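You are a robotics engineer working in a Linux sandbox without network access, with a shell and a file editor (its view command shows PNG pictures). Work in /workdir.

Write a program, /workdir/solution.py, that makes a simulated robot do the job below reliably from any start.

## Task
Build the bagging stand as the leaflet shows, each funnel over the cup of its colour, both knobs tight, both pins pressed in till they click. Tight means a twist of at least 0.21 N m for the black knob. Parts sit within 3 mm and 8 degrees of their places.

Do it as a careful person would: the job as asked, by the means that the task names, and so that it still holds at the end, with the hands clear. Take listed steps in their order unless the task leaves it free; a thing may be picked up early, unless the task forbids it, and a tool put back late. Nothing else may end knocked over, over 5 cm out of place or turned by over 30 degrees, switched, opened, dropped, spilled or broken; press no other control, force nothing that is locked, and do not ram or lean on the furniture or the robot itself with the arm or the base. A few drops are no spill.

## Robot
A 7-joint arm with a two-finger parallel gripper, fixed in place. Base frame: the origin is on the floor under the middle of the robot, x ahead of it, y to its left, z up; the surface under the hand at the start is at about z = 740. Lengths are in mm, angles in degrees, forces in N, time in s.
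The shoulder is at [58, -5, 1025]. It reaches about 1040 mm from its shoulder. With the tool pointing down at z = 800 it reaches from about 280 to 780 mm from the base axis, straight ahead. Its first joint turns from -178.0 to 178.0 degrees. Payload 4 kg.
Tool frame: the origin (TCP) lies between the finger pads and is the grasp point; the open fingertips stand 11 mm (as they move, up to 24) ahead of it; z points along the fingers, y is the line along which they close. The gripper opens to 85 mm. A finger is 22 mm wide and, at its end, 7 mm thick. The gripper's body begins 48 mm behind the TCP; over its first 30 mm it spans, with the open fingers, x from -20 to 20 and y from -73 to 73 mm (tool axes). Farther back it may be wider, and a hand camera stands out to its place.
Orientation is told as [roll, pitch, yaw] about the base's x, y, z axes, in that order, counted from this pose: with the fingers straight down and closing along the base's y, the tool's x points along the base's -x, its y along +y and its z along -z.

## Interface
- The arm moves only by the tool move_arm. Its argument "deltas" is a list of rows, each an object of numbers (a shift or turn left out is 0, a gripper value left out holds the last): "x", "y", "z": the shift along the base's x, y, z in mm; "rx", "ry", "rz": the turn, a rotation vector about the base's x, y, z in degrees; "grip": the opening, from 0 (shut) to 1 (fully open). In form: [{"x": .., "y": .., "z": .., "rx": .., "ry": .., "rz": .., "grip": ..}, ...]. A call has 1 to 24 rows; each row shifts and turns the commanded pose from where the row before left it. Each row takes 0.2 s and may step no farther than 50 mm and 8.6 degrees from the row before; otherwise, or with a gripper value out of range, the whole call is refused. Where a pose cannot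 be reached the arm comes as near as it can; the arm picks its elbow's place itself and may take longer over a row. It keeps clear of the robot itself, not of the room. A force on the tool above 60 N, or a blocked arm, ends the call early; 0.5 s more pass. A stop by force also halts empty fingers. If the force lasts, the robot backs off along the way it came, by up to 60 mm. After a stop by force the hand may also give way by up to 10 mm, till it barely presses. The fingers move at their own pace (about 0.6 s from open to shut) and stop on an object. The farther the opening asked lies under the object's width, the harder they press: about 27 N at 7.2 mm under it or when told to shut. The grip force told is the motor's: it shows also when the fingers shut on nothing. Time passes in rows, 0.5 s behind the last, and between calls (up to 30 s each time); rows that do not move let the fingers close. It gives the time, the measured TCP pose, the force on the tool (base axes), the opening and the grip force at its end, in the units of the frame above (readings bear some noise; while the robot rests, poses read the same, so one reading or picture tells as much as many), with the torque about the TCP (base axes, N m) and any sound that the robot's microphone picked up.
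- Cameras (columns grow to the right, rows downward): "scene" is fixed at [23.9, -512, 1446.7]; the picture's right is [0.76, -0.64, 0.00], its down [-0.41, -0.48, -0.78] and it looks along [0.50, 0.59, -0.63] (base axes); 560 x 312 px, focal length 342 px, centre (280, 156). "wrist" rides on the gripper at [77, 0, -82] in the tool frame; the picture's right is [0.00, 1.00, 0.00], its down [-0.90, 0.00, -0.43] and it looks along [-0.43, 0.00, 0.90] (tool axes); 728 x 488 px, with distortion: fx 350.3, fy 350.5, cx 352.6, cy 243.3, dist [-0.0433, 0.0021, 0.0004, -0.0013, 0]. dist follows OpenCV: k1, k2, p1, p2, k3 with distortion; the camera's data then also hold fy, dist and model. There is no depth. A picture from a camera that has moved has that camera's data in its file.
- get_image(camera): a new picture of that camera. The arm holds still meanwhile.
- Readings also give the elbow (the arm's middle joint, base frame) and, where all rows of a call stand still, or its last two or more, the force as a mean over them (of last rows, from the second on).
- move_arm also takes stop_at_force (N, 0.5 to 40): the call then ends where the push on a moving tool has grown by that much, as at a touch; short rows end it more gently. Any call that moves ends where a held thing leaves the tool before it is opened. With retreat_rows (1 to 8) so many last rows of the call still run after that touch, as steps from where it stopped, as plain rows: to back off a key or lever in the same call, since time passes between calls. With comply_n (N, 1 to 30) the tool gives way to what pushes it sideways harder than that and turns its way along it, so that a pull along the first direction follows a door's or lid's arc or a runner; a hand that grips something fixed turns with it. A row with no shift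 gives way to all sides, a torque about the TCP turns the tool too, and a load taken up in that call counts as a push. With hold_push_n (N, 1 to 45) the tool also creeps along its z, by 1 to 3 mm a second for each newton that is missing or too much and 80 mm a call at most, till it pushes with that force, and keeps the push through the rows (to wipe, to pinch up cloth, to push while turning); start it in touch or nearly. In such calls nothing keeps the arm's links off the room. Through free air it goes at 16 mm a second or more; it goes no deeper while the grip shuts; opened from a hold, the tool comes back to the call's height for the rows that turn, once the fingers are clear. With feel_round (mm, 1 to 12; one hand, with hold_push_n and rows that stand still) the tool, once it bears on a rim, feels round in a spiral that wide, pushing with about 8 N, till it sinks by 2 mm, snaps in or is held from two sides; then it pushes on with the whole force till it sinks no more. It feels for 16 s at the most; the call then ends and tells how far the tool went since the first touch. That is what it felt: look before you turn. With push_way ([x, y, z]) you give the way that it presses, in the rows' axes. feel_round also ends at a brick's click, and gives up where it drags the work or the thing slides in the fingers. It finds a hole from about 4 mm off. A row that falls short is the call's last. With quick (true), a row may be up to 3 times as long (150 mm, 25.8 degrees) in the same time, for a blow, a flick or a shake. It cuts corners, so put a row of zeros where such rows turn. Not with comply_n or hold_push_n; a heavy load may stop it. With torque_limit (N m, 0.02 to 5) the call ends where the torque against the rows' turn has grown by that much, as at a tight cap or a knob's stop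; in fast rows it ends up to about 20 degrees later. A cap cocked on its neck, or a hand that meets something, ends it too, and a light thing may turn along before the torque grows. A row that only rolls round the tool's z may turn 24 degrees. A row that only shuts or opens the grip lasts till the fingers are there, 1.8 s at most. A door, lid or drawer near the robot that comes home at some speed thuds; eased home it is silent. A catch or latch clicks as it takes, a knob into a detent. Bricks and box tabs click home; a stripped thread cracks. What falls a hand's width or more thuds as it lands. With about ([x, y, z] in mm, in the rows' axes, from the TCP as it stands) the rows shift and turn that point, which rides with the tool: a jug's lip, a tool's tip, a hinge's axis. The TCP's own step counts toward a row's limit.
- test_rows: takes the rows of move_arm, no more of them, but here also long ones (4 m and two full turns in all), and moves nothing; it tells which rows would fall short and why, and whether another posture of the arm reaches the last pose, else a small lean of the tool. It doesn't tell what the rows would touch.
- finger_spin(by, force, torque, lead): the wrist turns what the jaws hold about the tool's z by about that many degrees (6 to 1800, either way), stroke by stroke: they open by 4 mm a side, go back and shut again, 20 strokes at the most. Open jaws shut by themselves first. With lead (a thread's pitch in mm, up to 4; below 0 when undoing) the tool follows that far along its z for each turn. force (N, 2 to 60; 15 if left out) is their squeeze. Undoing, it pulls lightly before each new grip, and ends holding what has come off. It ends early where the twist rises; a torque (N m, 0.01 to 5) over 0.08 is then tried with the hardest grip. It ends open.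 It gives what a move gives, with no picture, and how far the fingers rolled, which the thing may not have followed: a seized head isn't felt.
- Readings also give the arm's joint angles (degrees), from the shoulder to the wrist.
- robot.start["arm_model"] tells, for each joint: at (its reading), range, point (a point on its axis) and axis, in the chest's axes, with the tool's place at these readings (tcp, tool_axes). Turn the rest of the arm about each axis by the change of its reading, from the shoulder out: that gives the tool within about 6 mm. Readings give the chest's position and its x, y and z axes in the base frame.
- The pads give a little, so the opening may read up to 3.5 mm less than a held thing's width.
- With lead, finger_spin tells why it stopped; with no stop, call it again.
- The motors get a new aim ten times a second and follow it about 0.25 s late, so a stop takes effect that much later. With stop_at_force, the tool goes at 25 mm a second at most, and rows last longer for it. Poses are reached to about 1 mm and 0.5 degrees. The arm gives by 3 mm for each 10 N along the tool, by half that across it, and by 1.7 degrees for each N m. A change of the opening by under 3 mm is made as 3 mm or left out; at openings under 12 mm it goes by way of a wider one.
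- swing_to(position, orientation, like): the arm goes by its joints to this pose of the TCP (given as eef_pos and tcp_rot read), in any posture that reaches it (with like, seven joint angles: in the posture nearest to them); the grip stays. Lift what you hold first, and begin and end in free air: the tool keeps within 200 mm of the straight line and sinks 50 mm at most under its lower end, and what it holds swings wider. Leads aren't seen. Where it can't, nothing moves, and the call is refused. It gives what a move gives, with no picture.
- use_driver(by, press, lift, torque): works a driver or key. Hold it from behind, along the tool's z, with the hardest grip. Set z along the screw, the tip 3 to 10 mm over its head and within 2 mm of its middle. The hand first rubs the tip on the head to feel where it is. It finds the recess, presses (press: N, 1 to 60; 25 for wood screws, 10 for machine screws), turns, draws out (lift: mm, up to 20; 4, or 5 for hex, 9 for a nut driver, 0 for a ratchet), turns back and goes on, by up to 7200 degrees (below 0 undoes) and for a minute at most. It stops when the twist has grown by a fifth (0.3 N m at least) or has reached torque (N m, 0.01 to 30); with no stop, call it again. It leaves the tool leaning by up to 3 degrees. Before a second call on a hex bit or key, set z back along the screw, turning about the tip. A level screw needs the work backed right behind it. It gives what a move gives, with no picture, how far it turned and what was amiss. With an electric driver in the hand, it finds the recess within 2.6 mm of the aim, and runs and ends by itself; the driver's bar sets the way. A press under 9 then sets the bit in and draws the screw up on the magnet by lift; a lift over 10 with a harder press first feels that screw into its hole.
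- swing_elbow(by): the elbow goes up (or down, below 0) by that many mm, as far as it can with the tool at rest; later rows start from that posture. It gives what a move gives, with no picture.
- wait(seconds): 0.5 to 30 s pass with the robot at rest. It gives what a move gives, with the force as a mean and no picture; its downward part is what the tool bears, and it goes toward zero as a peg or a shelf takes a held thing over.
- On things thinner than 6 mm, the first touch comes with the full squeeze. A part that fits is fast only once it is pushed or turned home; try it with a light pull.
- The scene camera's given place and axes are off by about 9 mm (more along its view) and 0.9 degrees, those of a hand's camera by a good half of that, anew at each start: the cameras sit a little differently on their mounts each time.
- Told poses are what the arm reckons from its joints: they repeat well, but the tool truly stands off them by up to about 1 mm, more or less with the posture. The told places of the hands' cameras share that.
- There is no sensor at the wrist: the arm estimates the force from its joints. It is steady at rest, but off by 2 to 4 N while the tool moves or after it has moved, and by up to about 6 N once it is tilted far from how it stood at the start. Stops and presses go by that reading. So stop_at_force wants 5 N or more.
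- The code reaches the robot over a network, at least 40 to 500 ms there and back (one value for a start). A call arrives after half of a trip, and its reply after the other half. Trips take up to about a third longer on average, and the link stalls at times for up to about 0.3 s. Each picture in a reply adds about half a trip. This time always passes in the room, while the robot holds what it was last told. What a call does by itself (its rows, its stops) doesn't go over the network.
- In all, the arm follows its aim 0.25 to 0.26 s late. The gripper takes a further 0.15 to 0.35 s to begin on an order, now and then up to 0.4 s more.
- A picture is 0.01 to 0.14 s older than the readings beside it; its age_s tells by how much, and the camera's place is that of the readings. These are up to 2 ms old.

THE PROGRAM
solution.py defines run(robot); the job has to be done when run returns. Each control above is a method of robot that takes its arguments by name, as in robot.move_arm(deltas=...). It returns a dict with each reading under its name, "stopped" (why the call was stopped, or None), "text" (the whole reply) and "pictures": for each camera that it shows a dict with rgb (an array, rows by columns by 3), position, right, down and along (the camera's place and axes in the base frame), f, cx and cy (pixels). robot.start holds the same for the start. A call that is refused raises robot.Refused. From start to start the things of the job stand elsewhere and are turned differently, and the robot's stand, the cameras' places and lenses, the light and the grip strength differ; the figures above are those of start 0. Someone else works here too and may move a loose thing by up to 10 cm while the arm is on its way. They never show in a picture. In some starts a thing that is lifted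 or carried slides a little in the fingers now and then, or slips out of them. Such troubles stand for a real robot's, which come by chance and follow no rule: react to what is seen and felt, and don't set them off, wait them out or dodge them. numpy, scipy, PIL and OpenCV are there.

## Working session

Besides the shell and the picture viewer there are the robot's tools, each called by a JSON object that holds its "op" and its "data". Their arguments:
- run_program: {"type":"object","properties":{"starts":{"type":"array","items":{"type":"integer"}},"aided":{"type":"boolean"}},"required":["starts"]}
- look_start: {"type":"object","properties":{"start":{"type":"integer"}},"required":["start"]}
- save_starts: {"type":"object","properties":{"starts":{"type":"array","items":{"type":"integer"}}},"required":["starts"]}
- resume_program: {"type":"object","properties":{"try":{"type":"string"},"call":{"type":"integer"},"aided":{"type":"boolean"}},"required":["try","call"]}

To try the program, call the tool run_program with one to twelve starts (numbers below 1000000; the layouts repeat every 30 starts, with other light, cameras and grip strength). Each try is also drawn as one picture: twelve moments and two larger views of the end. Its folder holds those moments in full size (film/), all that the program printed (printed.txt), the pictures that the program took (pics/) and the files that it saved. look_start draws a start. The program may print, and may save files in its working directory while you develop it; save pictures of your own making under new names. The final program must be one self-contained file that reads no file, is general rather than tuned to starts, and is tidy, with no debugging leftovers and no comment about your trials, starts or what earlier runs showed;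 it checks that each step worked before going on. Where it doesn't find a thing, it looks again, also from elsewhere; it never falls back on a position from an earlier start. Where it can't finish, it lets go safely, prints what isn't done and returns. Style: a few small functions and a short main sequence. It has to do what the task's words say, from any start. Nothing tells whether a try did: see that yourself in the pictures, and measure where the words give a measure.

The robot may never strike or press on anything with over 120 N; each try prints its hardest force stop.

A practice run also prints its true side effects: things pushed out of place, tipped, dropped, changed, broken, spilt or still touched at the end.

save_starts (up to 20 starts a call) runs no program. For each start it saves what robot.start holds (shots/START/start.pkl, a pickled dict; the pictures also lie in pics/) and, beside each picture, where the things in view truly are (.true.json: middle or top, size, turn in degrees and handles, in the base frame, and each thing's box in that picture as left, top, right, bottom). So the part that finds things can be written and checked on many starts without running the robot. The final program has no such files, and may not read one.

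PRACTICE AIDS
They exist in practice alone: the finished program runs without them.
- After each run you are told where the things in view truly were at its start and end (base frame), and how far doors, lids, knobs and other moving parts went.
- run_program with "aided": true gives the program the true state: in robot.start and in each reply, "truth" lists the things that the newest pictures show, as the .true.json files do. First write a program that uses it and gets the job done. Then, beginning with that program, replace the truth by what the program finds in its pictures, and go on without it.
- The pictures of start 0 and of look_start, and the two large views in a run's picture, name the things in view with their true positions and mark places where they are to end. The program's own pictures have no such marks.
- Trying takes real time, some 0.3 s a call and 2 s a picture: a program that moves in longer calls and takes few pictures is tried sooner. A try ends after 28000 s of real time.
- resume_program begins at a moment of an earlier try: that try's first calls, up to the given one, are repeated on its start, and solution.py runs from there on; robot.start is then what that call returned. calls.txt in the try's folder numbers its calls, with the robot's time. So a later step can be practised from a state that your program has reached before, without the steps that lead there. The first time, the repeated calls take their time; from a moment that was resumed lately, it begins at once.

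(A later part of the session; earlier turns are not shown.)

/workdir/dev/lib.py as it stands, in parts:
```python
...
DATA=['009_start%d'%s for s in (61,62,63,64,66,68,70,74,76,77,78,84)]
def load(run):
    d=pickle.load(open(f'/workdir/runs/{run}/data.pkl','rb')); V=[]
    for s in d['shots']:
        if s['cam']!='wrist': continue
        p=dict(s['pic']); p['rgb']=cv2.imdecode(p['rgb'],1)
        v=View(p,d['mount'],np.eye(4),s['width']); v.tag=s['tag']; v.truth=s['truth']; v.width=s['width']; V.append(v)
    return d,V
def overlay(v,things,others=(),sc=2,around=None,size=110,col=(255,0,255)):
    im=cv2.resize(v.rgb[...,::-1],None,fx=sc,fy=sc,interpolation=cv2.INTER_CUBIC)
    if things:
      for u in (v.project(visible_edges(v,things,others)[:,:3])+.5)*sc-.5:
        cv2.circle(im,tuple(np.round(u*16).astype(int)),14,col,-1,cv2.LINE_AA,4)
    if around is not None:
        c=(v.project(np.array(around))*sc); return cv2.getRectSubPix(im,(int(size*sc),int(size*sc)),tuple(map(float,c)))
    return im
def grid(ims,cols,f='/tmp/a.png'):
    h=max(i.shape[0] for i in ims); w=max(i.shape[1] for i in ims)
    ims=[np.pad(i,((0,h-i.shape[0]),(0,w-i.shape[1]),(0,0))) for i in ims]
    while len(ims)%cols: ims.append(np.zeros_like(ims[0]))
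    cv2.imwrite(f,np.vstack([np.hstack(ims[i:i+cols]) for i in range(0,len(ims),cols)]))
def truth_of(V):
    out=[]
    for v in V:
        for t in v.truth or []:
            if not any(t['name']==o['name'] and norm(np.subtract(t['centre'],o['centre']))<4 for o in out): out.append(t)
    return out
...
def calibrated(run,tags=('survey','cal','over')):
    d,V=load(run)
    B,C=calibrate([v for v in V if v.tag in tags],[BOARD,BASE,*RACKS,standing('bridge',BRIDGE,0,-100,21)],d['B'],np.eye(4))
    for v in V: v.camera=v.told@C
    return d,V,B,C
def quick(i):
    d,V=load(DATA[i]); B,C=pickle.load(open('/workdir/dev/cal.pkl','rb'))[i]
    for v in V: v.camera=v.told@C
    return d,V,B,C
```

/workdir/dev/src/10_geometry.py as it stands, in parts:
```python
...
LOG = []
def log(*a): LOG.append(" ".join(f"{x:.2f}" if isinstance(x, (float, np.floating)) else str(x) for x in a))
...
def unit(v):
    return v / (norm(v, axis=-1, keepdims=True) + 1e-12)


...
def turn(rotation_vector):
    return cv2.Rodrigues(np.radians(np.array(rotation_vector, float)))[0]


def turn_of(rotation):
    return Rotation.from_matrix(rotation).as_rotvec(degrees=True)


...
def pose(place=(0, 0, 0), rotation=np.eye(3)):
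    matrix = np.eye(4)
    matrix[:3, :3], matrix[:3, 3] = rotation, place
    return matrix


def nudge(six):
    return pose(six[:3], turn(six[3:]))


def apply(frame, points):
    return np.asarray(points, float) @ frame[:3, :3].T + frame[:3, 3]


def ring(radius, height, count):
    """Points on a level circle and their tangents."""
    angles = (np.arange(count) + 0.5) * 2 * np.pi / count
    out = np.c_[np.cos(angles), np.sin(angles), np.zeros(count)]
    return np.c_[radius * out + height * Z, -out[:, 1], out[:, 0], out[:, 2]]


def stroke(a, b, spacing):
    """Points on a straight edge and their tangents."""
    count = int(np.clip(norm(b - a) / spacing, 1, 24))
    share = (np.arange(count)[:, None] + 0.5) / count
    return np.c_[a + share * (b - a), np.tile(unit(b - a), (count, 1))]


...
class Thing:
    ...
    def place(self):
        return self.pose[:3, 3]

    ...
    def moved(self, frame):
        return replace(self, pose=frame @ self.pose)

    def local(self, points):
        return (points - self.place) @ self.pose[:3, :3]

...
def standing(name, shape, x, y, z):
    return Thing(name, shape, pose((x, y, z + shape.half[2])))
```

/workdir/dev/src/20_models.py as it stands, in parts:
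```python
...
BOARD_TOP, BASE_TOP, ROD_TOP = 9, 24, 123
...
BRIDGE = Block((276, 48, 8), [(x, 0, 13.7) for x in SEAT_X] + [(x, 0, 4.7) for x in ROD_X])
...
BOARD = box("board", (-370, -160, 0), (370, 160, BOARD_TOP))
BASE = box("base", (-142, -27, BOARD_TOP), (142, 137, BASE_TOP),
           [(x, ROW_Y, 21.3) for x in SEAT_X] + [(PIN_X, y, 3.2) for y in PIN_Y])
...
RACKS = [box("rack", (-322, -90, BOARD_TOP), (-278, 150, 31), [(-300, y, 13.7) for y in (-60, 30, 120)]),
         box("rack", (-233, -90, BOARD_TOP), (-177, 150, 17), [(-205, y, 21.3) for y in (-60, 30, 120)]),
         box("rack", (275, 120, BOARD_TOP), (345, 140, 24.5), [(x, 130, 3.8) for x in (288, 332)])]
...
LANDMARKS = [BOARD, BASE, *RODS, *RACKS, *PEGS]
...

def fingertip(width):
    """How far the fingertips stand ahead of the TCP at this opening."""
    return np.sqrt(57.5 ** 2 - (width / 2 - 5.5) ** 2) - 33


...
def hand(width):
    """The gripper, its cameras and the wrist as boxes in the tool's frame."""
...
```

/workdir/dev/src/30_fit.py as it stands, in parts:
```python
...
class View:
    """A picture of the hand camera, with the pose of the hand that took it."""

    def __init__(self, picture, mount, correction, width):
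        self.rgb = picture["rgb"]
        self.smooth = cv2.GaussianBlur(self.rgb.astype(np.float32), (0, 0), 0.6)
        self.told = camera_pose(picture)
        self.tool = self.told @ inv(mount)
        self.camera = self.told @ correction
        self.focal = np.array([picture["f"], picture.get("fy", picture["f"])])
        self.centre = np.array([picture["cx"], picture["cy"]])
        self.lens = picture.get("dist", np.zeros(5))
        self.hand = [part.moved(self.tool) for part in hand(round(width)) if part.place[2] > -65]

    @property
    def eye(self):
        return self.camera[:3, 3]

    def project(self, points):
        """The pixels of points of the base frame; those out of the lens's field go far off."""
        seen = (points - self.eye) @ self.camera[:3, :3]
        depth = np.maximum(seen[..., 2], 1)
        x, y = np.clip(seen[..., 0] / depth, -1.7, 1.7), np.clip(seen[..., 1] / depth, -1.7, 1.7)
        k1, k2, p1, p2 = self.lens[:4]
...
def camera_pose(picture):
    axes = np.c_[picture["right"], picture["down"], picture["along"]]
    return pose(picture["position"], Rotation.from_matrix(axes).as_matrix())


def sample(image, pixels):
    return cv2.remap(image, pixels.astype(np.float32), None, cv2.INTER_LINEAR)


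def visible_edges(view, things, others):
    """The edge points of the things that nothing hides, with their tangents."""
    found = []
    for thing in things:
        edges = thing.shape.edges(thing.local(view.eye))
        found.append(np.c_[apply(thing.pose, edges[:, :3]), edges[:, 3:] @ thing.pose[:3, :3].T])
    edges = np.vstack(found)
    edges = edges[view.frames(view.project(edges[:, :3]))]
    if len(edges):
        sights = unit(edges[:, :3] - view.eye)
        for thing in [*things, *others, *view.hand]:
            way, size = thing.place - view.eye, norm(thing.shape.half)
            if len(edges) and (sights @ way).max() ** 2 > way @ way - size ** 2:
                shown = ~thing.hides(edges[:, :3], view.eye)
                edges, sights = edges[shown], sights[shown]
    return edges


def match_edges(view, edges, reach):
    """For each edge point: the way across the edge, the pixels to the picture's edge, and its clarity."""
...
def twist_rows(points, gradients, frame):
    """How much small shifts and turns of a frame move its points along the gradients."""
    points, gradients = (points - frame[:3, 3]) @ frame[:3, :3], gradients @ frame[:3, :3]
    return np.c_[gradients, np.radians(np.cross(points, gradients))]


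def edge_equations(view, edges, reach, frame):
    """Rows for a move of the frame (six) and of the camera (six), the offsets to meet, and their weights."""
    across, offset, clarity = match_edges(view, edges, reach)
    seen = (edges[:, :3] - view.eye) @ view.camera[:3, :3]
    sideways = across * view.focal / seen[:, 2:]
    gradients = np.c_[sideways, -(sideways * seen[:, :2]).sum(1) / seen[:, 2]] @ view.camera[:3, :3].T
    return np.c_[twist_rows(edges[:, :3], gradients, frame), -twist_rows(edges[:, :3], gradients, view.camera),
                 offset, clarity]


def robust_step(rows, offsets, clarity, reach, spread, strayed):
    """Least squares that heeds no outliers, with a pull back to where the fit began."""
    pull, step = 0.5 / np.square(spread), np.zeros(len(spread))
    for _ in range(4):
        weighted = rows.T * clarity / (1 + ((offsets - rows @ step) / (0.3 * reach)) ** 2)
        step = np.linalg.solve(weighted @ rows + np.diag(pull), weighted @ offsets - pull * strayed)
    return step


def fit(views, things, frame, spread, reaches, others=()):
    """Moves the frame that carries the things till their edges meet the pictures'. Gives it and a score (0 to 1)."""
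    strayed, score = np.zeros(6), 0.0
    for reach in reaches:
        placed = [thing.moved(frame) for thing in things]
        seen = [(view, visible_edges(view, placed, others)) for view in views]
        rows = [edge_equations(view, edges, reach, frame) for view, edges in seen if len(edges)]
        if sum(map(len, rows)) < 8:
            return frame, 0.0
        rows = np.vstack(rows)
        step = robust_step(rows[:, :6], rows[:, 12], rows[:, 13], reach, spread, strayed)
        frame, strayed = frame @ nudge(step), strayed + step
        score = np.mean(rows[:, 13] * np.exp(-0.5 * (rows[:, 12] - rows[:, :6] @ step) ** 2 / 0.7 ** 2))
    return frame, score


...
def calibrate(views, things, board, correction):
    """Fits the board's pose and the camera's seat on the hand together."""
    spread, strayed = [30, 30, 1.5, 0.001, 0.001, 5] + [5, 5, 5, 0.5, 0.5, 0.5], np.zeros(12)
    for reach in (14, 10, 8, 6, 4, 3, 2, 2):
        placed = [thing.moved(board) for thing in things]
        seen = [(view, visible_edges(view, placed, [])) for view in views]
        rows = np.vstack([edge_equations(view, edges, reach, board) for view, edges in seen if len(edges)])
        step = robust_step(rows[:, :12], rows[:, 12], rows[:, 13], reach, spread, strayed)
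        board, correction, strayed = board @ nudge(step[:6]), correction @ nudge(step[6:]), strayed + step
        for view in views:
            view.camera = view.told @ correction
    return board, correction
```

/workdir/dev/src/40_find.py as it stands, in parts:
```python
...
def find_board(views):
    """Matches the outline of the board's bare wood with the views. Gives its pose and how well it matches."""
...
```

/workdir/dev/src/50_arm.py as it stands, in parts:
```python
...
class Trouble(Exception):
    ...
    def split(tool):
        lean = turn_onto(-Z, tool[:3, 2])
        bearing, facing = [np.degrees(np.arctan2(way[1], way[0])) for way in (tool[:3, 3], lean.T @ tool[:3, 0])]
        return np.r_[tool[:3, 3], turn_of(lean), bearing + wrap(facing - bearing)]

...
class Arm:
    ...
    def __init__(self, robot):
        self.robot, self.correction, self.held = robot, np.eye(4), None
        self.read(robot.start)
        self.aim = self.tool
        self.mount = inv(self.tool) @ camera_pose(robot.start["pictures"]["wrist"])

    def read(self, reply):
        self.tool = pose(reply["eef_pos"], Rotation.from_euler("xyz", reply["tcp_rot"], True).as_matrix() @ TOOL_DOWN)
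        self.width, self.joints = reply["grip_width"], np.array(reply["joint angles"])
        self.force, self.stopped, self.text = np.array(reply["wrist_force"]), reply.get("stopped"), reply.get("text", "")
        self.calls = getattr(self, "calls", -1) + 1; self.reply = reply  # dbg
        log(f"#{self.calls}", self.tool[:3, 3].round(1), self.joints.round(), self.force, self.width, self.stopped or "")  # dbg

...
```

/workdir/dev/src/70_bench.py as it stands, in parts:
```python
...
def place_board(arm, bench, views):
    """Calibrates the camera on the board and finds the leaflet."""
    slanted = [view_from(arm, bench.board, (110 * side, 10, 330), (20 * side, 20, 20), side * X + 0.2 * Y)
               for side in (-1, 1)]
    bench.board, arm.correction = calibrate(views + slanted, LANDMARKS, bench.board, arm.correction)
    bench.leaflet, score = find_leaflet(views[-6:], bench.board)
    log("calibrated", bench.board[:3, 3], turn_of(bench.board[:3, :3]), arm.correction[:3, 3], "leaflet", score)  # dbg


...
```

```bash
cd /workdir && grep -n "===" runs/012_start0/log.txt; awk '/=== state3/,0' runs/012_start0/log.txt | cut -c1-420 | head -70
```

```text
49:=== state0 at call 32 time 43.30 real 67
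88:=== state1 at call 48 time 99.20 real 131
113:=== state2 at call 63 time 120.80 real 158
138:=== state3 at call 78 time 141.10 real 186
=== state3 at call 78 time 141.10 real 186
plan left tube True 0.73 34 leans 0.00 0.00
#79 [632.3  90.6 852.8] [  1.  48. -15.  72.  12.  62.  -9.] [-1.5 -0.7 -1.2] 34.00 
#80 look
confirm left tube 0.61 [ 0.41  0.16 -0.06] 0.39 | truth [ 0.1  0.7 -1.2] tilt 0
#81 [632.4  91.7 847.7] [  1.  48. -15.  72.  13.  62.  -9.] [-2.1 -0.2 -1.2] 34.00 
#82 [632.3  90.9 807.3] [  1.  51. -16.  74.  15.  57. -10.] [-1.5  0.4  0.1] 34.00 
#83 [632.8  91.2 807.8] [  1.  51. -16.  74.  15.  57. -10.] [-1.  -0.2  1. ] 18.00 
#84 [632.1  91.2 833.2] [  1.  49. -16.  73.  14.  60. -10.] [-1.2  0.5  1. ] 18.00 
#85 [555.4 252.8 939.8] [ 16.  40. -22.  71.  14.  71.  -7.] [-2.1 -1.9  1. ] 18.00 
#86 look
held 0.77 [ 0.91 -1.38  0.33] [-0.   -0.24  0.  ] | truth [ 0.2  1.5 -1. ] tilt 1
board 0.74 [0.47 0.17 0.26] [-0.    0.   -0.06]
#87 [556.7 250.  939.4] [ 16.  40. -21.  71.  15.  71.  -7.] [-1.8  0.5 -0.5] 18.00 
#88 [555.3 250.8 931.1] [ 16.  40. -21.  72.  15.  70.  -8.] [-1.6  0.2 -0.7] 18.00 stopped in row 10: the force on the tool changed by as much as was asked; the commanded pose now lies on the row's line, as far along as the tool got
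lowered to 98.95
#89 [555.4 253.6 851. ] [ 17.  45. -19.  78.  17.  58. -10.] [-0.7 -0.5  1.5] 18.00 
time_s: 168.2
eef_pos: [555.4, 253.6, 851.0]
tcp_rot: [0.7, 0.3, -150.3]
wrist_force: [-0.7, -0.5, 1.5]
mean force: [-0.93, -0.36, 2.98]
ft_torque: [0.14, -0.08, -0.02]
grip_width: 18.0
finger_force: 26.5
joint angles: [16.9, 45.3, -19.2, 78.5, 16.7, 58.5, -9.8]
elbow: [347.1, 81.0, 1322.1]
joints allow a turn about the tool's z of: [220.0, -210.0]
the tool went since the first touch: [0.1, 2.9, -
felt to 18.85
#90 [555.7 253.8 941.6] [ 17.  40. -20.  71.  14.  71.  -8.] [-2.1  0.1  0.6] 18.00 
#91 look
held 0.76 [-0.95  0.19  0.88] [-0.07  0.78 -0.  ] | truth [1.3 2.3 0.7] tilt 1
board 0.74 [0.2  0.57 0.78] [ 0.  -0.  -0.1]
#92 [557.3 251.5 940.4] [ 16.  40. -20.  70.  14.  72.  -7.] [-0.6  0.7  0.9] 18.00 
#93 look
held 0.74 [-0.35  0.01  0.62] [-0.01  0.11  0.  ] | truth [1.7 2.9 0.7] tilt 1
board 0.74 [0.25 0.15 0.2 ] [-0.    0.   -0.09]
#94 [557.2 251.4 942.3] [ 16.  40. -20.  70.  14.  73.  -7.] [-1.2 -0.5  0.7] 18.00 
#95 [556.6 252.8 863.6] [ 17.  45. -19.  76.  15.  62.  -8.] [-3.2  2.3  1.5] 18.00 
#96 [556.8 252.9 832. ] [ 17.  47. -18.  78.  16.  58.  -9.] [-4.3  2.8  4.1] 18.00 
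lowered to -0.29
#97 [556.8 252.8 832. ] [ 17.  47. -18.  78.  16.  58.  -9.] [-1.8  0.1  0.7] 26.80 
#98 [557.5 251.3 939.8] [ 17.  41. -20.  70.  13.  73.  -6.] [-0.8  1.9 -0.1] 26.80 
#99 look
board 0.74 [ 0.32  0.2  -0.24] [-0.    0.   -0.07]
seated? left tube 0.90 [-2.71 -2.03 -0.19] 5.21 | truth [0.7 0.7 1.4] tilt 0
#100 [478.3 290.2 986.2] [ 50.  18.  -1. 108.  44.  40. -52.] [-2.  -1.4  0.7] 85.20 
#101 look
#102 [549.4 248.6 989.2] [ 10.  25. -26.  91.  18.  48. -17.] [-1.6 -1.4  1.2] 85.20 
#103 look
#104 [534.5 166.6 985.8] [-31.  22. -48. 110. -10.  28.  17.] [-1.  -2.5  1.3] 85.20 
#105 look
search left tube None 0.33 [-122.37   97.44   59.43]
#106 [ 338.1  466.8 1024.4] [ 64.  28.  -6.  75.  20.  71. -75.] [-0.4 -2.5 -0.1] 85.20 
#107 look
#108 [ 338.6  296.2 1025.1] [ 53.   8.  -5. 104.  17.  59. -66.] [-1.6 -0.8  0.2] 85.20 
#109 look
#110 [ 337.8  126.4 1024.9] [ 40.  -9.   5. 121.  12.  54. -40.] [-0.8  0.1  1.6] 85.20 
#111 look
#112 [ 338.4  -43.5 1024.4] [ 34. -19.  33. 126.  12.  54.  -6.] [-1.3 -0.5  0.5] 85.20 
#113 look
#114 [ 338.5 -213.7 1025. ] [ 46. -20.  76. 115.  13.  56.  26.] [-1.7  0.4  0.4] 85.20 
#115 look
#116 [ 355.  -224.9 1019.9] [ 55. -19.  86. 113.  13.  55.  26.] [-0.6 -0.5  0.8] 85.20 
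#117 [ 515.  -221.  1020.1] [-41.  14.  -6. 103. -22.  41.  49.] [-3.1 -1.1  0.8] 85.20 
#118 [ 519.7 -222.4 1021.3] [-41.  14.  -6. 102. -22.  42.  49.] [-1.8 -0.5  0.5] 85.20 
#119 look
#120 [ 519.3 -102.2 1021.5] [-26.   7.  -8. 111. -13.  35.  27.] [-1.1 -2.8  1.7] 85.20 
#121 look
```

```bash
cd /workdir && cat > /tmp/t1.py <<'E'
exec(open('/workdir/dev/lib.py').read())
ims=[]
for i in (0,3,5,11):
    d,V,B,C=quick(i)
    v=[v for v in V if v.tag=='survey'][2]
    pads=[p for p in v.hand if p.name=='pad']
    for p in pads: ims.append(overlay(v,[p],sc=4,around=p.place+v.tool[:3,2]*8,size=110))
    print(C[:3,3],turn_of(C[:3,:3]),v.width)
grid(ims,4)
E
python /tmp/t1.py
```

```text
[-3.28 -0.77  0.33] [0.33 0.66 0.46] 85.1
[-7.85  3.33  1.65] [ 0.09 -0.08  0.15] 85.2
[2.6  4.72 6.44] [ 0.02 -0.38  0.11] 85.0
[  0.94   3.03 -19.07] [-0.05 -0.05  0.15] 85.3
```

View /tmp/a.png

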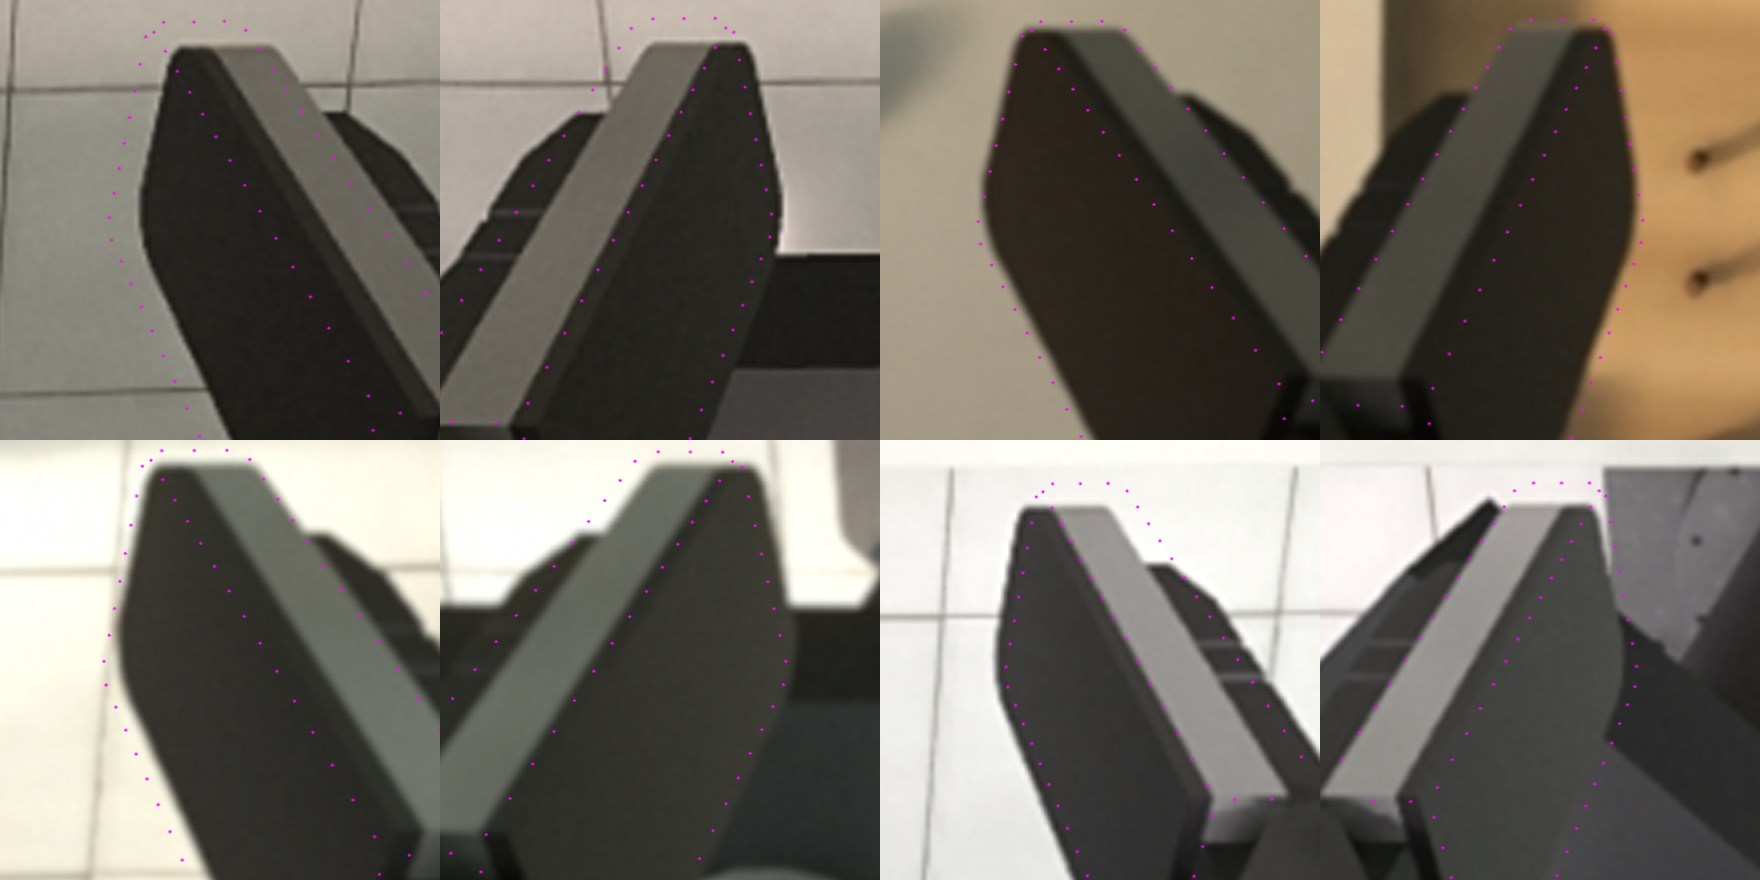

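```bash
cd /workdir
cat > /tmp/t2.py <<'E'
exec(open('/workdir/dev/lib.py').read())
from scipy.optimize import least_squares
def lines(p):
    a,f,t,tip,rub,a2=p
    L=[((-a,f,tip-30),(-a,f,tip-4)),((-7,f,tip),(7,f,tip)),((a2,f+2,tip),(a2,f+6,tip)),((a2,f+rub,tip-32),(a2,f+rub,tip-3)),((a2,f+t,tip-24),(a2,f+t,tip-2))]
    out=[];idx=[]
    for s in (1,-1):
        for k,(u,v) in enumerate(L):
            u,v=np.array(u)*(1,s,1),np.array(v)*(1,s,1)
            sh=(np.arange(8)[:,None]+.5)/8
            out.append(np.c_[u+sh*(v-u),np.tile(unit(v-u),(8,1))]); idx+= [k+5*(s<0)]*8
    return np.vstack(out),np.array(idx)
p0=(11,42.5,7.3,11,1,11)
out=[]
for i in range(12):
    d,V,B,C=quick(i)
    W=[v for v in V if v.tag in('survey','cal','over')]
    B=pose(B[:3,3],turn(turn_of(B[:3,:3])[2]*Z))
    B,C=calibrate(W,LANDMARKS,B,C)
    E,idx=lines(p0); offs=[]
    for v in W:
        e=np.c_[apply(v.tool,E[:,:3]),E[:,3:]@v.tool[:3,:3].T]
        ac,off,cl=match_edges(v,e,9)
        offs.append(off/ (350/norm(e[:,:3]-v.eye,axis=1)))
    m=np.median(offs,0)
    print(i,len(W),C[:3,3],turn_of(C[:3,:3]),np.array([np.median(m[idx==k]) for k in range(10)]))
    out.append((B,C))
pickle.dump(out,open('/tmp/cal0.pkl','wb'))
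E
python /tmp/t2.py
```

```text
0 11 [-3.18 -1.33  0.68] [0.24 0.65 0.45] [ 2.53  2.2   1.73  1.5   1.83  1.31  1.62 -1.58  0.5  -1.03]
1 10 [ 1.89 -0.36 -4.15] [-0.27 -0.24 -0.14] [ 1.81  1.39  1.43  1.31  1.3   0.19  0.52 -1.58 -0.49  0.58]
2 10 [-0.14  3.27 -0.17] [ 0.47 -0.4  -0.43] [ 0.18  0.77 -0.37  0.39 -0.88  1.27  0.74 -0.58  0.99  0.86]
3 8 [-7.92  3.01  1.05] [ 0.03 -0.07  0.13] [ 1.05 -0.21  0.65  1.56  0.64 -1.03 -0.15 -0.63 -1.57 -0.57]
4 9 [ 3.03 -2.9  -8.92] [-0.13  0.28 -0.44] [1.41 2.25 0.34 1.7  0.4  1.98 0.98 0.21 1.48 1.14]
5 10 [2.83 4.76 6.34] [ 0.02 -0.43  0.11] [ 1.59  0.7   1.18  1.89  0.78  0.87  1.58 -1.06  0.47 -0.64]
6 10 [-4.44  2.77  1.43] [ 0.03 -0.14 -0.46] [-1.02 -0.66  2.83 -0.71 -0.43 -0.7  -0.81 -2.37 -0.84  0.31]
7 11 [-3.69  0.09  0.97] [0.13 0.3  0.23] [-0.35  0.79 -0.62  0.06 -1.15 -0.17 -1.29  0.3  -0.57  0.69]
8 11 [-6.82  2.72  2.27] [-0.26  0.25  0.58] [-1.56 -0.86 -1.19 -1.23 -1.18 -0.95 -1.48 -0.03 -1.08  0.2 ]
9 9 [-4.64  3.53  4.89] [-0.06  0.53  0.05] [-1.14 -0.49 -0.49 -0.84 -0.94 -0.17 -0.6   0.27 -0.42  0.86]
10 8 [4.56 3.29 1.38] [0.1  0.05 0.17] [ 2.05  1.53  1.55  2.24  1.13  1.82  2.36 -1.58  1.28  0.23]
11 10 [  0.98   2.98 -19.01] [-0.05 -0.05  0.14] [-1.33 -1.48  2.08 -0.91  0.09 -1.15 -1.   -2.05 -1.35 -0.19]
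```

```bash
cd /workdir && python - <<'E'
import re
p='dev/src/20_models.py'; s=open(p).read()
s=s.replace('''def fingertip(width):''','''# The edges that the open fingers show to the hand camera, in the tool's frame.
FINGER_EDGES = np.vstack([stroke(np.multiply(a, (1, side, 1)), np.multiply(b, (1, side, 1)), 1.5) for side in (-1, 1)
                          for a, b in (((-11, 42.5, -19), (-11, 42.5, 7)), ((-7, 42.5, 11), (7, 42.5, 11)),
                                       ((11, 44.5, 11), (11, 48.5, 11)), ((11, 43.5, -21), (11, 43.5, 8)),
                                       ((11, 49.8, -13), (11, 49.8, 9)))])


def fingertip(width):''')
open(p,'w').write(s)
p='dev/src/10_geometry.py'; s=open(p).read()
s=s.replace('''def ring(radius''','''def apply_to_edges(frame, edges):
    return np.c_[apply(frame, edges[:, :3]), edges[:, 3:] @ frame[:3, :3].T]


def ring(radius''')
open(p,'w').write(s)
p='dev/src/30_fit.py'; s=open(p).read()
s=s.replace('''    found = []
    for thing in things:
        edges = thing.shape.edges(thing.local(view.eye))
        found.append(np.c_[apply(thing.pose, edges[:, :3]), edges[:, 3:] @ thing.pose[:3, :3].T])
    edges = np.vstack(found)
''','''    edges = np.vstack([apply_to_edges(thing.pose, thing.shape.edges(thing.local(view.eye))) for thing in things])
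''')
s=s.replace('''    """Fits the board's pose and the camera's seat on the hand together."""''','''    """Fits the board's pose and the camera's seat on the hand together; the open fingers pin the seat down."""''')
s=s.replace('''    for reach in (14, 10, 8, 6, 4, 3, 2, 2):
        placed = [thing.moved(board) for thing in things]
        seen = [(view, visible_edges(view, placed, [])) for view in views]
        rows = np.vstack([edge_equations(view, edges, reach, board) for view, edges in seen if len(edges)])
''','''    for reach in (14, 10, 8, 6, 5, 4, 3, 2, 2):
        placed = [thing.moved(board) for thing in things]
        seen = [(view, visible_edges(view, placed, [])) for view in views]
        rows = np.vstack([edge_equations(view, edges, reach, board) for view, edges in seen if len(edges)])
        for view in views if reach < 6 else ():
            fingers = edge_equations(view, apply_to_edges(view.tool, FINGER_EDGES), 2 * reach, board)
            rows = np.r_[rows, fingers * (np.arange(14) >= 6)]
''')
open(p,'w').write(s)
E
cat > /tmp/t3.py <<'E'
exec(open('/workdir/dev/lib.py').read())
exec(open('/tmp/t2.py').read().split('from scipy')[1].split('\n',1)[1].split('p0=')[0])
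p0=eval(__import__('sys').argv[1]); FINGER_EDGES,idx=lines(p0); FINGER_EDGES=np.r_[FINGER_EDGES,FINGER_EDGES]; idx=np.r_[idx,idx]
out=[];R=[];D=[]
cal0=pickle.load(open('/tmp/cal0.pkl','rb'))
for i in range(12):
    d,V,B,C=quick(i)
    W=[v for v in V if v.tag in('survey','cal','over')]
    for v in W: v.camera=v.told
    B,C=calibrate(W,LANDMARKS,pose((6,-5,0))@cal0[i][0],np.eye(4))
    offs=[]
    for v in W:
        e=apply_to_edges(v.tool,FINGER_EDGES)
        ac,off,cl=match_edges(v,e,4)
        offs.append(off/ (350/norm(e[:,:3]-v.eye,axis=1)))
    m=np.median(offs,0); R.append([np.median(m[idx==k]) for k in range(10)])
    br=[t for t in truth_of(V) if t['name']=='funnel bridge'][0]
    D.append(np.r_[C[:3,3]-cal0[i][1][:3,3],turn_of(C[:3,:3])-turn_of(cal0[i][1][:3,:3])])
    print(i,D[-1],np.array(R[-1]),br['centre']-apply(B,(0,-100,25)),br['centre']-apply(cal0[i][0],(0,-100,25)))
    out.append((B,C))
print(np.mean(D,0),np.mean(R,0))
pickle.dump(out,open('/tmp/cal1.pkl','wb'))
E
python /tmp/t3.py "(11,42.5,7.3,11,1,11)"
```

```text
0 [-1.67 -1.    2.51 -0.06  0.18  0.01] [ 1.03 -0.48  0.21  0.01  0.42 -0.01  1.4  -0.   -0.7   0.52] [-0.88 -2.58  1.89] [-0.36 -2.44 -0.96]
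1 [-1.15 -0.05  1.14  0.03  0.13  0.01] [ 0.72  0.01  1.08 -0.2   0.18 -0.54  0.17 -1.15 -1.1   0.01] [0.93 0.12 0.05] [ 1.04  0.31 -1.12]
2 [-0.92 -0.67 -0.2  -0.1   0.1   0.01] [-0.29  0.06 -0.07  0.08 -1.12  0.25  0.02  0.17 -0.06  1.13] [-1.06 -1.28 -0.34] [-1.11 -1.2  -0.19]
3 [-0.08 -0.    2.03  0.07  0.02  0.  ] [ 0.49 -1.35  0.08  0.94 -0.02 -0.74  0.55 -0.11  0.2  -0.15] [ 0.99 -0.81  2.15] [ 1.26 -0.56  0.02]
4 [-2.09 -0.96  1.18 -0.09  0.24  0.01] [-0.15  0.13  0.12  0.27 -0.99  0.19  0.04  0.05 -0.27  1.01] [-0.29 -1.79 -0.57] [-0.13 -1.43 -1.63]
5 [-0.92 -0.85  1.73 -0.07  0.11  0.01] [ 0.81 -0.92  0.08  1.06  0.09  0.14 -0.17  0.04 -0.15  0.78] [1.74 1.14 2.87] [2.06 1.18 1.1 ]
6 [ 0.99 -0.15  0.07 -0.01 -0.12 -0.02] [-0.17  0.02 -0.17  0.06 -0.99  0.07 -0.01 -0.15 -0.16  0.96] [-1.4   1.05 -0.02] [-1.31  1.06 -0.09]
7 [ 0.39 -0.78  1.94 -0.04 -0.04  0.  ] [-0.14  0.02 -0.14  0.23 -0.97  0.24 -0.06  0.11 -0.12  1.11] [-1.38  1.14  0.42] [-1.11  1.35 -1.63]
8 [ 1.43 -0.63  0.44 -0.05 -0.14 -0.01] [-0.16 -0.03  0.13  0.06 -1.01  0.14 -0.06  0.07 -0.12  1.05] [-0.29  1.14  0.23] [-0.03  0.95 -0.26]
9 [ 0.73 -0.61 -0.09 -0.09 -0.1  -0.01] [-0.31  0.03  0.01  0.04 -1.11  0.17 -0.02  0.34 -0.19  1.06] [-1.9  -0.44  0.08] [-1.84 -0.42  0.15]
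10 [-1.54 -1.3   1.6  -0.13  0.2   0.02] [ 0.98 -0.44  0.18 -0.12  0.24  0.4  -0.14 -0.05 -0.06  1.  ] [ 0.09 -1.26  2.57] [ 0.3  -0.93  0.88]
11 [ 1.16 -1.26  0.06 -0.16 -0.14 -0.02] [-0.02 -0.78  1.08  0.46 -0.64 -0.65  0.02 -1.09 -1.06  0.05] [-0.31  0.52  0.64] [-0.2   0.6   0.45]
[-0.31 -0.69  1.03 -0.06  0.04  0.  ] [ 0.23 -0.31  0.22  0.24 -0.49 -0.03  0.15 -0.15 -0.32  0.71]
```

```bash
cd /workdir && python /tmp/t3.py "(11,42.5,6.1,11,1,11)" > /tmp/o1 & cd /workdir; python /tmp/t3.py "(11,42.5,8.5,11,1,11)" > /tmp/o2; wait; cut -c1-150 /tmp/o1; tail -1 /tmp/o2
```

```text
0 [-0.95 -1.02  2.76 -0.06  0.1   0.01] [ 0.15 -0.02  0.12  0.53 -0.09  0.66 -0.04  0.11 -0.07 -0.02] [-0.88 -2.5   2.08] [-0.36 -2.44 -0.96]
1 [-1.33  2.1   1.54  0.33  0.18  0.03] [-0.23  0.01  0.17  0.14  0.06  0.24  0.02  0.02 -0.11 -0.01] [0.95 0.4  0.28] [ 1.04  0.31 -1.12]
2 [-0.92 -0.67 -0.21 -0.1   0.1   0.01] [-0.29  0.07  0.08  0.08 -0.03  0.24  0.01  0.17 -0.07  0.02] [-1.06 -1.29 -0.34] [-1.11 -1.2  -0.19]
3 [ 0.25  0.7   4.48  0.24 -0.    0.02] [-0.12  0.07  0.04  0.06  0.11  0.21 -0.29 -0.02 -0.07 -0.06] [ 0.61 -0.97  4.74] [ 1.26 -0.56  0.02]
4 [-2.12 -0.66  1.28 -0.04  0.24  0.02] [-0.3   0.09  0.09  0.11 -0.01  0.29  0.04 -0.02 -0.14  0.03] [-0.27 -1.81 -0.42] [-0.13 -1.43 -1.63]
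5 [-1.59 -0.45  3.18  0.03  0.19 -0.01] [-0.16  0.14  0.05  0.1   0.09  0.1  -0.14  0.09  0.   -0.06] [1.52 1.19 4.39] [2.06 1.18 1.1 ]
6 [ 1.02 -0.03  0.1   0.01 -0.12 -0.02] [-0.2   0.05 -0.11  0.01 -0.    0.13  0.01  0.01 -0.07 -0.02] [-1.4   1.05  0.  ] [-1.31  1.06 -0.09]
7 [ 0.35 -0.63  1.97 -0.02 -0.03  0.01] [-0.23 -0.01 -0.07  0.1   0.01  0.28 -0.11  0.01 -0.08  0.03] [-1.38  1.15  0.43] [-1.11  1.35 -1.63]
8 [ 1.44 -0.55  0.47 -0.04 -0.14 -0.01] [-0.19 -0.02 -0.04  0.03 -0.03  0.2  -0.05  0.12 -0.05 -0.  ] [-0.29  1.15  0.26] [-0.03  0.95 -0.26]
9 [ 0.77 -0.55 -0.08 -0.08 -0.1  -0.01] [-0.29  0.06  0.04  0.03 -0.06  0.23  0.01  0.23 -0.13 -0.  ] [-1.9  -0.43  0.1 ] [-1.84 -0.42  0.15]
10 [-2.45 -0.9   3.25 -0.01  0.31  0.01] [-0.18  0.17  0.11  0.11  0.08  0.22 -0.02  0.03 -0.06 -0.01] [-0.09 -1.61  4.44] [ 0.3  -0.93  0.88]
11 [ 1.52  0.6  -0.48  0.06 -0.16 -0.02] [-0.21 -0.05 -0.37  0.09 -0.01  0.18 -0.08  0.37 -0.05 -0.  ] [-0.24  0.81 -0.09] [-0.2   0.6   0.45]
[-0.33 -0.17  1.52  0.03  0.05  0.  ] [-0.19  0.05  0.01  0.12  0.01  0.25 -0.05  0.09 -0.07 -0.01]
[-0.02 -0.65  0.84 -0.06  0.   -0.  ] [-0.02  0.01 -0.01  0.26  0.06  0.19  0.11  0.06 -0.11 -0.1 ]
```

```bash
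cd /workdir && cat > /tmp/t4.py <<'E'
exec(open('/workdir/dev/lib.py').read())
exec(open('/tmp/t2.py').read().split('from scipy')[1].split('\n',1)[1].split('p0=')[0])
import sys
p0=eval(sys.argv[1]); FINGER_EDGES,idx=lines(p0)
def eq(view,edges,reach,frame):
    r=edge_equations(view,edges,reach,frame)
    ac,_,_=match_edges(view,edges,reach)
    px=view.project(edges[:,:3])-view.centre
    r2=((px/view.focal)**2).sum(1)
    return np.c_[r[:,:12],(ac*px).sum(1)/100,(ac*px).sum(1)*r2/100,ac,r[:,12:]]
def calibrate(views, things, board, correction):
    spread, strayed = [30, 30, 1.5, 0.001, 0.001, 5] + [5, 5, 5, 0.5, 0.5, 0.5]+eval(sys.argv[2]), np.zeros(16)
    for reach in (14, 10, 8, 6, 5, 4, 3, 2, 2,2,2):
        placed = [thing.moved(board) for thing in things]
        seen = [(view, visible_edges(view, placed, [])) for view in views]
        rows = np.vstack([eq(view, edges, reach, board) for view, edges in seen if len(edges)])
        n=len(rows)
        for view in views if reach < 6 else ():
            fingers = eq(view, apply_to_edges(view.tool, FINGER_EDGES), 2 * reach, board)
            rows = np.r_[rows, fingers * (np.arange(18) >= 6)]
        step = robust_step(rows[:, :16], rows[:, 16], rows[:, 17], reach, spread, strayed)
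        board, correction, strayed = board @ nudge(step[:6]), correction @ nudge(step[6:12]), strayed + step
        for view in views:
            view.camera = view.told @ correction; view.focal=view.focal*(1+step[12]/100); view.lens=np.array(view.lens)+[step[13]/100,0,0,0,0]; view.centre=view.centre+step[14:16]
    sc=rows[:,17]*np.exp(-.5*rows[:,16]**2/.7**2)
    return board, correction,strayed[12:],sc[:n].mean(),sc[n:].mean()
cal0=pickle.load(open('/tmp/cal0.pkl','rb'))
for i in range(12):
    d,V,B,C=quick(i)
    W=[v for v in V if v.tag in('survey','cal','over')]
    for v in W: v.camera=v.told
    B,C,f,s1,s2=calibrate(W,LANDMARKS,pose((6,-5,0))@cal0[i][0],np.eye(4))
    br=[t for t in truth_of(V) if t['name']=='funnel bridge'][0]
    print(i,C[:3,3],turn_of(C[:3,:3]),f,'%.3f %.3f'%(s1,s2),br['centre']-apply(B,(0,-100,25)))
E
python /tmp/t4.py "(11.2,42.5,6.1,11,1,11)" "[1,1e-4,1e-4,1e-4]" > /tmp/o1 & cd /workdir; python /tmp/t4.py "(11.2,42.5,6.1,11,1,11)" "[1,1,3,3]" > /tmp/o2; wait; cat /tmp/o1 /tmp/o2
```

```text
0 [-4.25 -2.34  4.18] [0.16 0.79 0.46] [-0.61 -0.   -0.   -0.  ] 0.677 0.478 [-0.76 -2.44  0.5 ]
1 [ 0.63 -0.56  3.21] [-0.22 -0.09 -0.13] [-1.84  0.   -0.   -0.  ] 0.675 0.648 [ 0.77 -0.06 -0.26]
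2 [-1.04  2.67 -0.56] [ 0.39 -0.3  -0.43] [ 0.12 -0.   -0.   -0.  ] 0.718 0.700 [-1.08 -1.29 -0.1 ]
3 [-7.65  3.49  7.17] [ 0.16 -0.1   0.13] [-1.49  0.    0.   -0.  ] 0.646 0.698 [ 1.02 -0.75  0.81]
4 [ 0.96 -3.57 -7.44] [-0.19  0.52 -0.42] [-0.18  0.   -0.   -0.  ] 0.693 0.675 [-0.21 -1.74 -0.95]
5 [ 1.24  4.18 10.81] [-0.03 -0.22  0.12] [-1.18  0.   -0.   -0.  ] 0.649 0.687 [1.85 1.19 1.25]
6 [-3.44  2.78  1.47] [ 0.05 -0.26 -0.48] [ 0.1 -0.   0.   0. ] 0.703 0.707 [-1.41  1.05  0.12]
7 [-3.35 -0.56  3.22] [0.09 0.26 0.23] [-0.27 -0.    0.   -0.  ] 0.705 0.691 [-1.31  1.19 -0.32]
8 [-5.37  2.3   2.22] [-0.27  0.1   0.57] [ 0.39 -0.    0.   -0.  ] 0.632 0.698 [-0.32  1.1   1.21]
9 [-3.88  3.03  4.67] [-0.12  0.43  0.03] [ 0.12 -0.    0.   -0.  ] 0.731 0.689 [-1.92 -0.41  0.35]
10 [2.11 2.26 5.7 ] [0.03 0.37 0.18] [-1. -0. -0. -0.] 0.653 0.696 [ 0.07 -1.32  1.92]
11 [  2.48   3.57 -19.45] [ 0.01 -0.21  0.12] [0.16 0.   0.   0.  ] 0.699 0.717 [-0.25  0.8   0.01]
0 [-4.42 -2.41  4.33] [0.43 0.63 0.48] [-0.62 -0.05 -1.33 -1.94] 0.692 0.474 [-0.54 -2.49  0.29]
1 [ 0.46  1.71 -1.51] [-0.17 -0.29 -0.12] [-0.84  0.12 -1.81  1.46] 0.699 0.714 [ 0.92  0.31 -1.26]
2 [-1.16  2.57 -0.51] [ 0.46 -0.44 -0.43] [ 0.11 -0.06 -1.24 -0.68] 0.733 0.704 [-1.08 -1.18 -0.29]
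3 [-7.64  5.84  2.61] [ 0.09 -0.08  0.13] [-0.7   0.27  0.18  2.48] 0.654 0.722 [ 1.16 -0.61 -0.17]
4 [ 0.68 -3.77 -7.16] [-0.06  0.18 -0.43] [-0.35 -0.05 -2.92 -1.29] 0.735 0.684 [-0.19 -1.46 -1.41]
5 [ 1.16  4.16 10.65] [ 0.07 -0.42  0.12] [-1.11  0.11 -1.57 -0.68] 0.663 0.696 [1.88 1.24 1.57]
6 [-3.33  2.78  1.56] [ 0.01 -0.11 -0.47] [ 0.06 -0.02  1.29  0.2 ] 0.713 0.713 [-1.35  1.01  0.04]
7 [-3.33 -0.68  3.3 ] [0.2  0.26 0.23] [-0.32 -0.07  0.06 -0.96] 0.710 0.692 [-1.2   1.27 -0.66]
8 [-5.24  2.19  2.49] [-0.26  0.28  0.58] [ 0.22 -0.02  1.62 -0.28] 0.649 0.705 [-0.2   1.    0.75]
9 [-3.84  2.95  4.74] [-0.08  0.52  0.04] [ 0.09 -0.08  0.75 -0.45] 0.737 0.693 [-1.82 -0.45  0.11]
10 [1.92 4.58 0.98] [ 0.04 -0.04  0.18] [-0.08  0.1  -3.19  1.7 ] 0.707 0.731 [ 0.25 -0.9   0.37]
11 [  2.64   1.07 -14.37] [ 0.07 -0.02  0.13] [-0.81  0.09  1.73 -2.35] 0.712 0.705 [-0.27  0.46  1.31]
```

```bash
cd /workdir && python - <<'E'
p='dev/src/20_models.py'; s=open(p).read()
s=s.replace("(((-11, 42.5, -19), (-11, 42.5, 7))","(((-11.2, 42.5, -19), (-11.2, 42.5, 7))").replace("((11, 49.8, -13), (11, 49.8, 9))","((11, 48.6, -13), (11, 48.6, 9))")
open(p,'w').write(s)
p='dev/src/30_fit.py'; s=open(p).read()
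a=s.index('    def __init__(self, picture'); b=s.index('    @property\n    def eye')
s=s[:a]+'''    def __init__(self, picture, mount, correction, width):
        self.picture, self.rgb = picture, picture["rgb"]
        self.smooth = cv2.GaussianBlur(self.rgb.astype(np.float32), (0, 0), 0.6)
        self.tool = camera_pose(picture) @ inv(mount)
        self.lens = picture.get("dist", np.zeros(5))
        self.hand = [part.moved(self.tool) for part in hand(round(width)) if part.place[2] > -65]
        self.correct(correction)

    def correct(self, correction):
        """Takes in how the camera differs from its data: shift, turn, focal length (per cent) and centre."""
        picture = self.picture
        self.camera = camera_pose(picture) @ nudge(correction[:6])
        self.focal = np.array([picture["f"], picture.get("fy", picture["f"])]) * (1 + correction[6] / 100)
        self.centre = np.array([picture["cx"], picture["cy"]]) + correction[7:]

'''+s[b:]
a=s.index('def edge_equations'); b=s.index('def robust_step')
s=s[:a]+'''def edge_equations(view, edges, reach, frame):
    """Rows for a move of the frame (six) and a correction of the camera (nine), then the offset to meet and its weight."""
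    across, offset, clarity = match_edges(view, edges, reach)
    seen = (edges[:, :3] - view.eye) @ view.camera[:3, :3]
    sideways = across * view.focal / seen[:, 2:]
    outward = (sideways * seen[:, :2]).sum(1)
    gradients = np.c_[sideways, -outward / seen[:, 2]] @ view.camera[:3, :3].T
    return np.c_[twist_rows(edges[:, :3], gradients, frame), -twist_rows(edges[:, :3], gradients, view.camera),
                 outward / 100, across, offset, clarity]


'''+s[b:]
s=s.replace("rows[:, :6], rows[:, 12], rows[:, 13]","rows[:, :6], rows[:, -2], rows[:, -1]").replace("np.mean(rows[:, 13] * np.exp(-0.5 * (rows[:, 12] -","np.mean(rows[:, -1] * np.exp(-0.5 * (rows[:, -2] -")
a=s.index('def calibrate')
s=s[:a]+'''def shift_by_fingers(views):
    """The camera's shift that lays the open fingers' edges on the mean of the views, where all else is blurred."""
    view, mean = views[0], np.mean([view.smooth.mean(2) for view in views], 0)
    strength = cv2.GaussianBlur(np.sqrt(np.hypot(*np.gradient(np.log(mean + 20)))), (0, 0), 1)
    steps = np.arange(-15, 15.1, 0.5)
    shifts = np.stack(np.meshgrid(steps, steps, 2 * steps[::2]), -1).reshape(len(steps), -1, 3)
    points = apply(view.tool, FINGER_EDGES[::3, :3])
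    scores = [sample(strength, view.project(points - (row @ view.camera[:3, :3].T)[:, None])).sum(1) for row in shifts]
    return shifts.reshape(-1, 3)[np.argmax(scores)]


def calibrate(views, board):
    """Fits the board's pose and the camera's correction together, on the board's edges and the fingers'."""
    spread = [30, 30, 1.5, 0.001, 0.001, 5] + [5, 5, 5, 0.5, 0.5, 0.5, 1, 3, 3]
    strayed = np.r_[np.zeros(6), shift_by_fingers(views), np.zeros(6)]
    for reach in (14, 10, 8, 6, 4, 3, 2, 2, 2):
        rows, placed = [], [thing.moved(board) for thing in LANDMARKS]
        for view in views:
            view.correct(strayed[6:])
            edges, fingers = visible_edges(view, placed, []), apply_to_edges(view.tool, FINGER_EDGES)
            rows += [edge_equations(view, edges, reach, board)] if len(edges) else []
            rows += [edge_equations(view, fingers, 3, board) * (np.arange(17) >= 6)]
        rows = np.vstack(rows)
        step = robust_step(rows[:, :-2], rows[:, -2], rows[:, -1], reach, spread, strayed)
        board, strayed = board @ nudge(step[:6]), strayed + step
    sc = rows[:, -1] * np.exp(-rows[:, -2] ** 2); log("cal scores", sc[rows[:, 0] != 0].mean(), sc[rows[:, 0] == 0].mean())  # dbg
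    return board, strayed[6:]


'''
open(p,'w').write(s)
p='dev/src/50_arm.py'; s=open(p).read()
s=s.replace("robot, np.eye(4), None","robot, np.zeros(9), None")
open(p,'w').write(s)
p='dev/src/70_bench.py'; s=open(p).read()
s=s.replace("calibrate(views + slanted, LANDMARKS, bench.board, arm.correction)","calibrate(views + slanted, bench.board)").replace("arm.correction[:3, 3]","arm.correction")
open(p,'w').write(s)
p='dev/lib.py'; s=open(p).read()
s=s.replace("View(p,d['mount'],np.eye(4),s['width'])","View(p,d['mount'],np.zeros(9),s['width'])").replace("for v in V: v.camera=v.told@C","for v in V: v.correct(C)")
s=s.replace("[BOARD,BASE,*RACKS,standing('bridge',BRIDGE,0,-100,21)],d['B'],np.eye(4))","find_board([v for v in V if v.tag=='over'])[0])")
open(p,'w').write(s)
E
cat > /tmp/t5.py <<'E'
exec(open('/workdir/dev/lib.py').read())
out=[]
for i in range(12):
    t=time.time(); d,V,B,C=calibrated(DATA[i])
    br=[t for t in truth_of(V) if t['name']=='funnel bridge'][0]
    print(i,C,LOG[-1],br['centre']-apply(B,(0,-100,25)),'%.1f'%(time.time()-t)); out.append((B,C))
pickle.dump(out,open('/workdir/dev/cal.pkl','wb'))
E
python /tmp/t5.py
```

```text
0 [-5.62  0.24  3.1   0.34  0.61  0.45 -0.91 -2.6   0.81] cal scores 0.66 0.80 [-0.31 -2.36 -1.85] 3.0Traceback (most recent call last):
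  File "/tmp/t5.py", line 4, in <module>
    t=time.time(); d,V,B,C=calibrated(DATA[i])
                           ~~~~~~~~~~^^^^^^^^^
  File "<string>", line 36, in calibrated
  File "/workdir/dev/src/40_find.py", line 62, in find_board
    match = cv2.filter2D(np.clip(votes, -1, 1), -1, pattern, borderType=cv2.BORDER_CONSTANT) / abs(pattern).sum()
            ~~~~~~~~~~~~^^^^^^^^^^^^^^^^^^^^^^^^^^^^^^^^^^^^^^^^^^^^^^^^^^^^^^^^^^^^^^^^^^^^
cv2.error: OpenCV(4.12.0) :-1: error: (-5:Bad argument) in function 'filter2D'
> Overload resolution failed:
>  - src is not a numpy array, neither a scalar
>  - Expected Ptr<cv::UMat> for argument 'src'
```

```bash
cd /workdir && sed -i "s/find_board(\[v for v in V if v.tag=='over'\])\[0\])/pose((6,-5,0))@pickle.load(open('\/tmp\/cal0.pkl','rb'))[DATA.index(run)][0])/" dev/lib.py && python /tmp/t5.py
```

```text
0 [-5.62  0.24  3.11  0.34  0.61  0.45 -0.91 -2.6   0.8 ] cal scores 0.66 0.80 [-0.3  -2.36 -1.85] 1.6
1 [ 0.46  1.75 -1.51 -0.21 -0.3  -0.12 -0.8  -1.9   1.72] cal scores 0.70 0.85 [ 0.92  0.33 -1.39] 1.4
2 [-1.15  2.55 -0.45  0.46 -0.44 -0.43  0.04 -1.22 -0.71] cal scores 0.73 0.83 [-1.08 -1.19 -0.31] 1.3
3 [-7.64  5.88  2.55  0.04 -0.08  0.12 -0.57  0.2   2.82] cal scores 0.65 0.87 [ 1.17 -0.57 -0.38] 1.1
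4 [ 0.69 -3.74 -7.07 -0.07  0.19 -0.43 -0.45 -2.84 -1.15] cal scores 0.74 0.79 [-0.2  -1.47 -1.5 ] 1.3
5 [ 1.17  6.26  6.75 -0.03 -0.49  0.09 -0.66 -2.02  1.47] cal scores 0.66 0.85 [ 2.23  1.26 -0.91] 1.4
6 [-3.31  2.78  1.6   0.01 -0.11 -0.47 -0.03  1.31  0.22] cal scores 0.72 0.86 [-1.35  1.01  0.  ] 1.3
7 [-3.33 -0.67  3.34  0.21  0.27  0.23 -0.38  0.1  -0.99] cal scores 0.71 0.81 [-1.21  1.26 -0.67] 1.5
8 [-5.24  2.19  2.51 -0.26  0.28  0.58  0.19  1.62 -0.27] cal scores 0.65 0.84 [-0.21  1.    0.73] 1.5
9 [-3.82  2.95  4.81 -0.07  0.53  0.04  0.    0.81 -0.51] cal scores 0.74 0.81 [-1.83 -0.46  0.09] 1.2
10 [ 1.93  4.58  1.03  0.02 -0.03  0.18 -0.09 -3.16  1.86] cal scores 0.71 0.87 [ 0.26 -0.91  0.24] 1.1
11 [  2.7    3.69 -19.52  -0.08  -0.02   0.14   0.07   1.8    0.83] cal scores 0.72 0.85 [-0.22  0.59  0.24] 1.4
```

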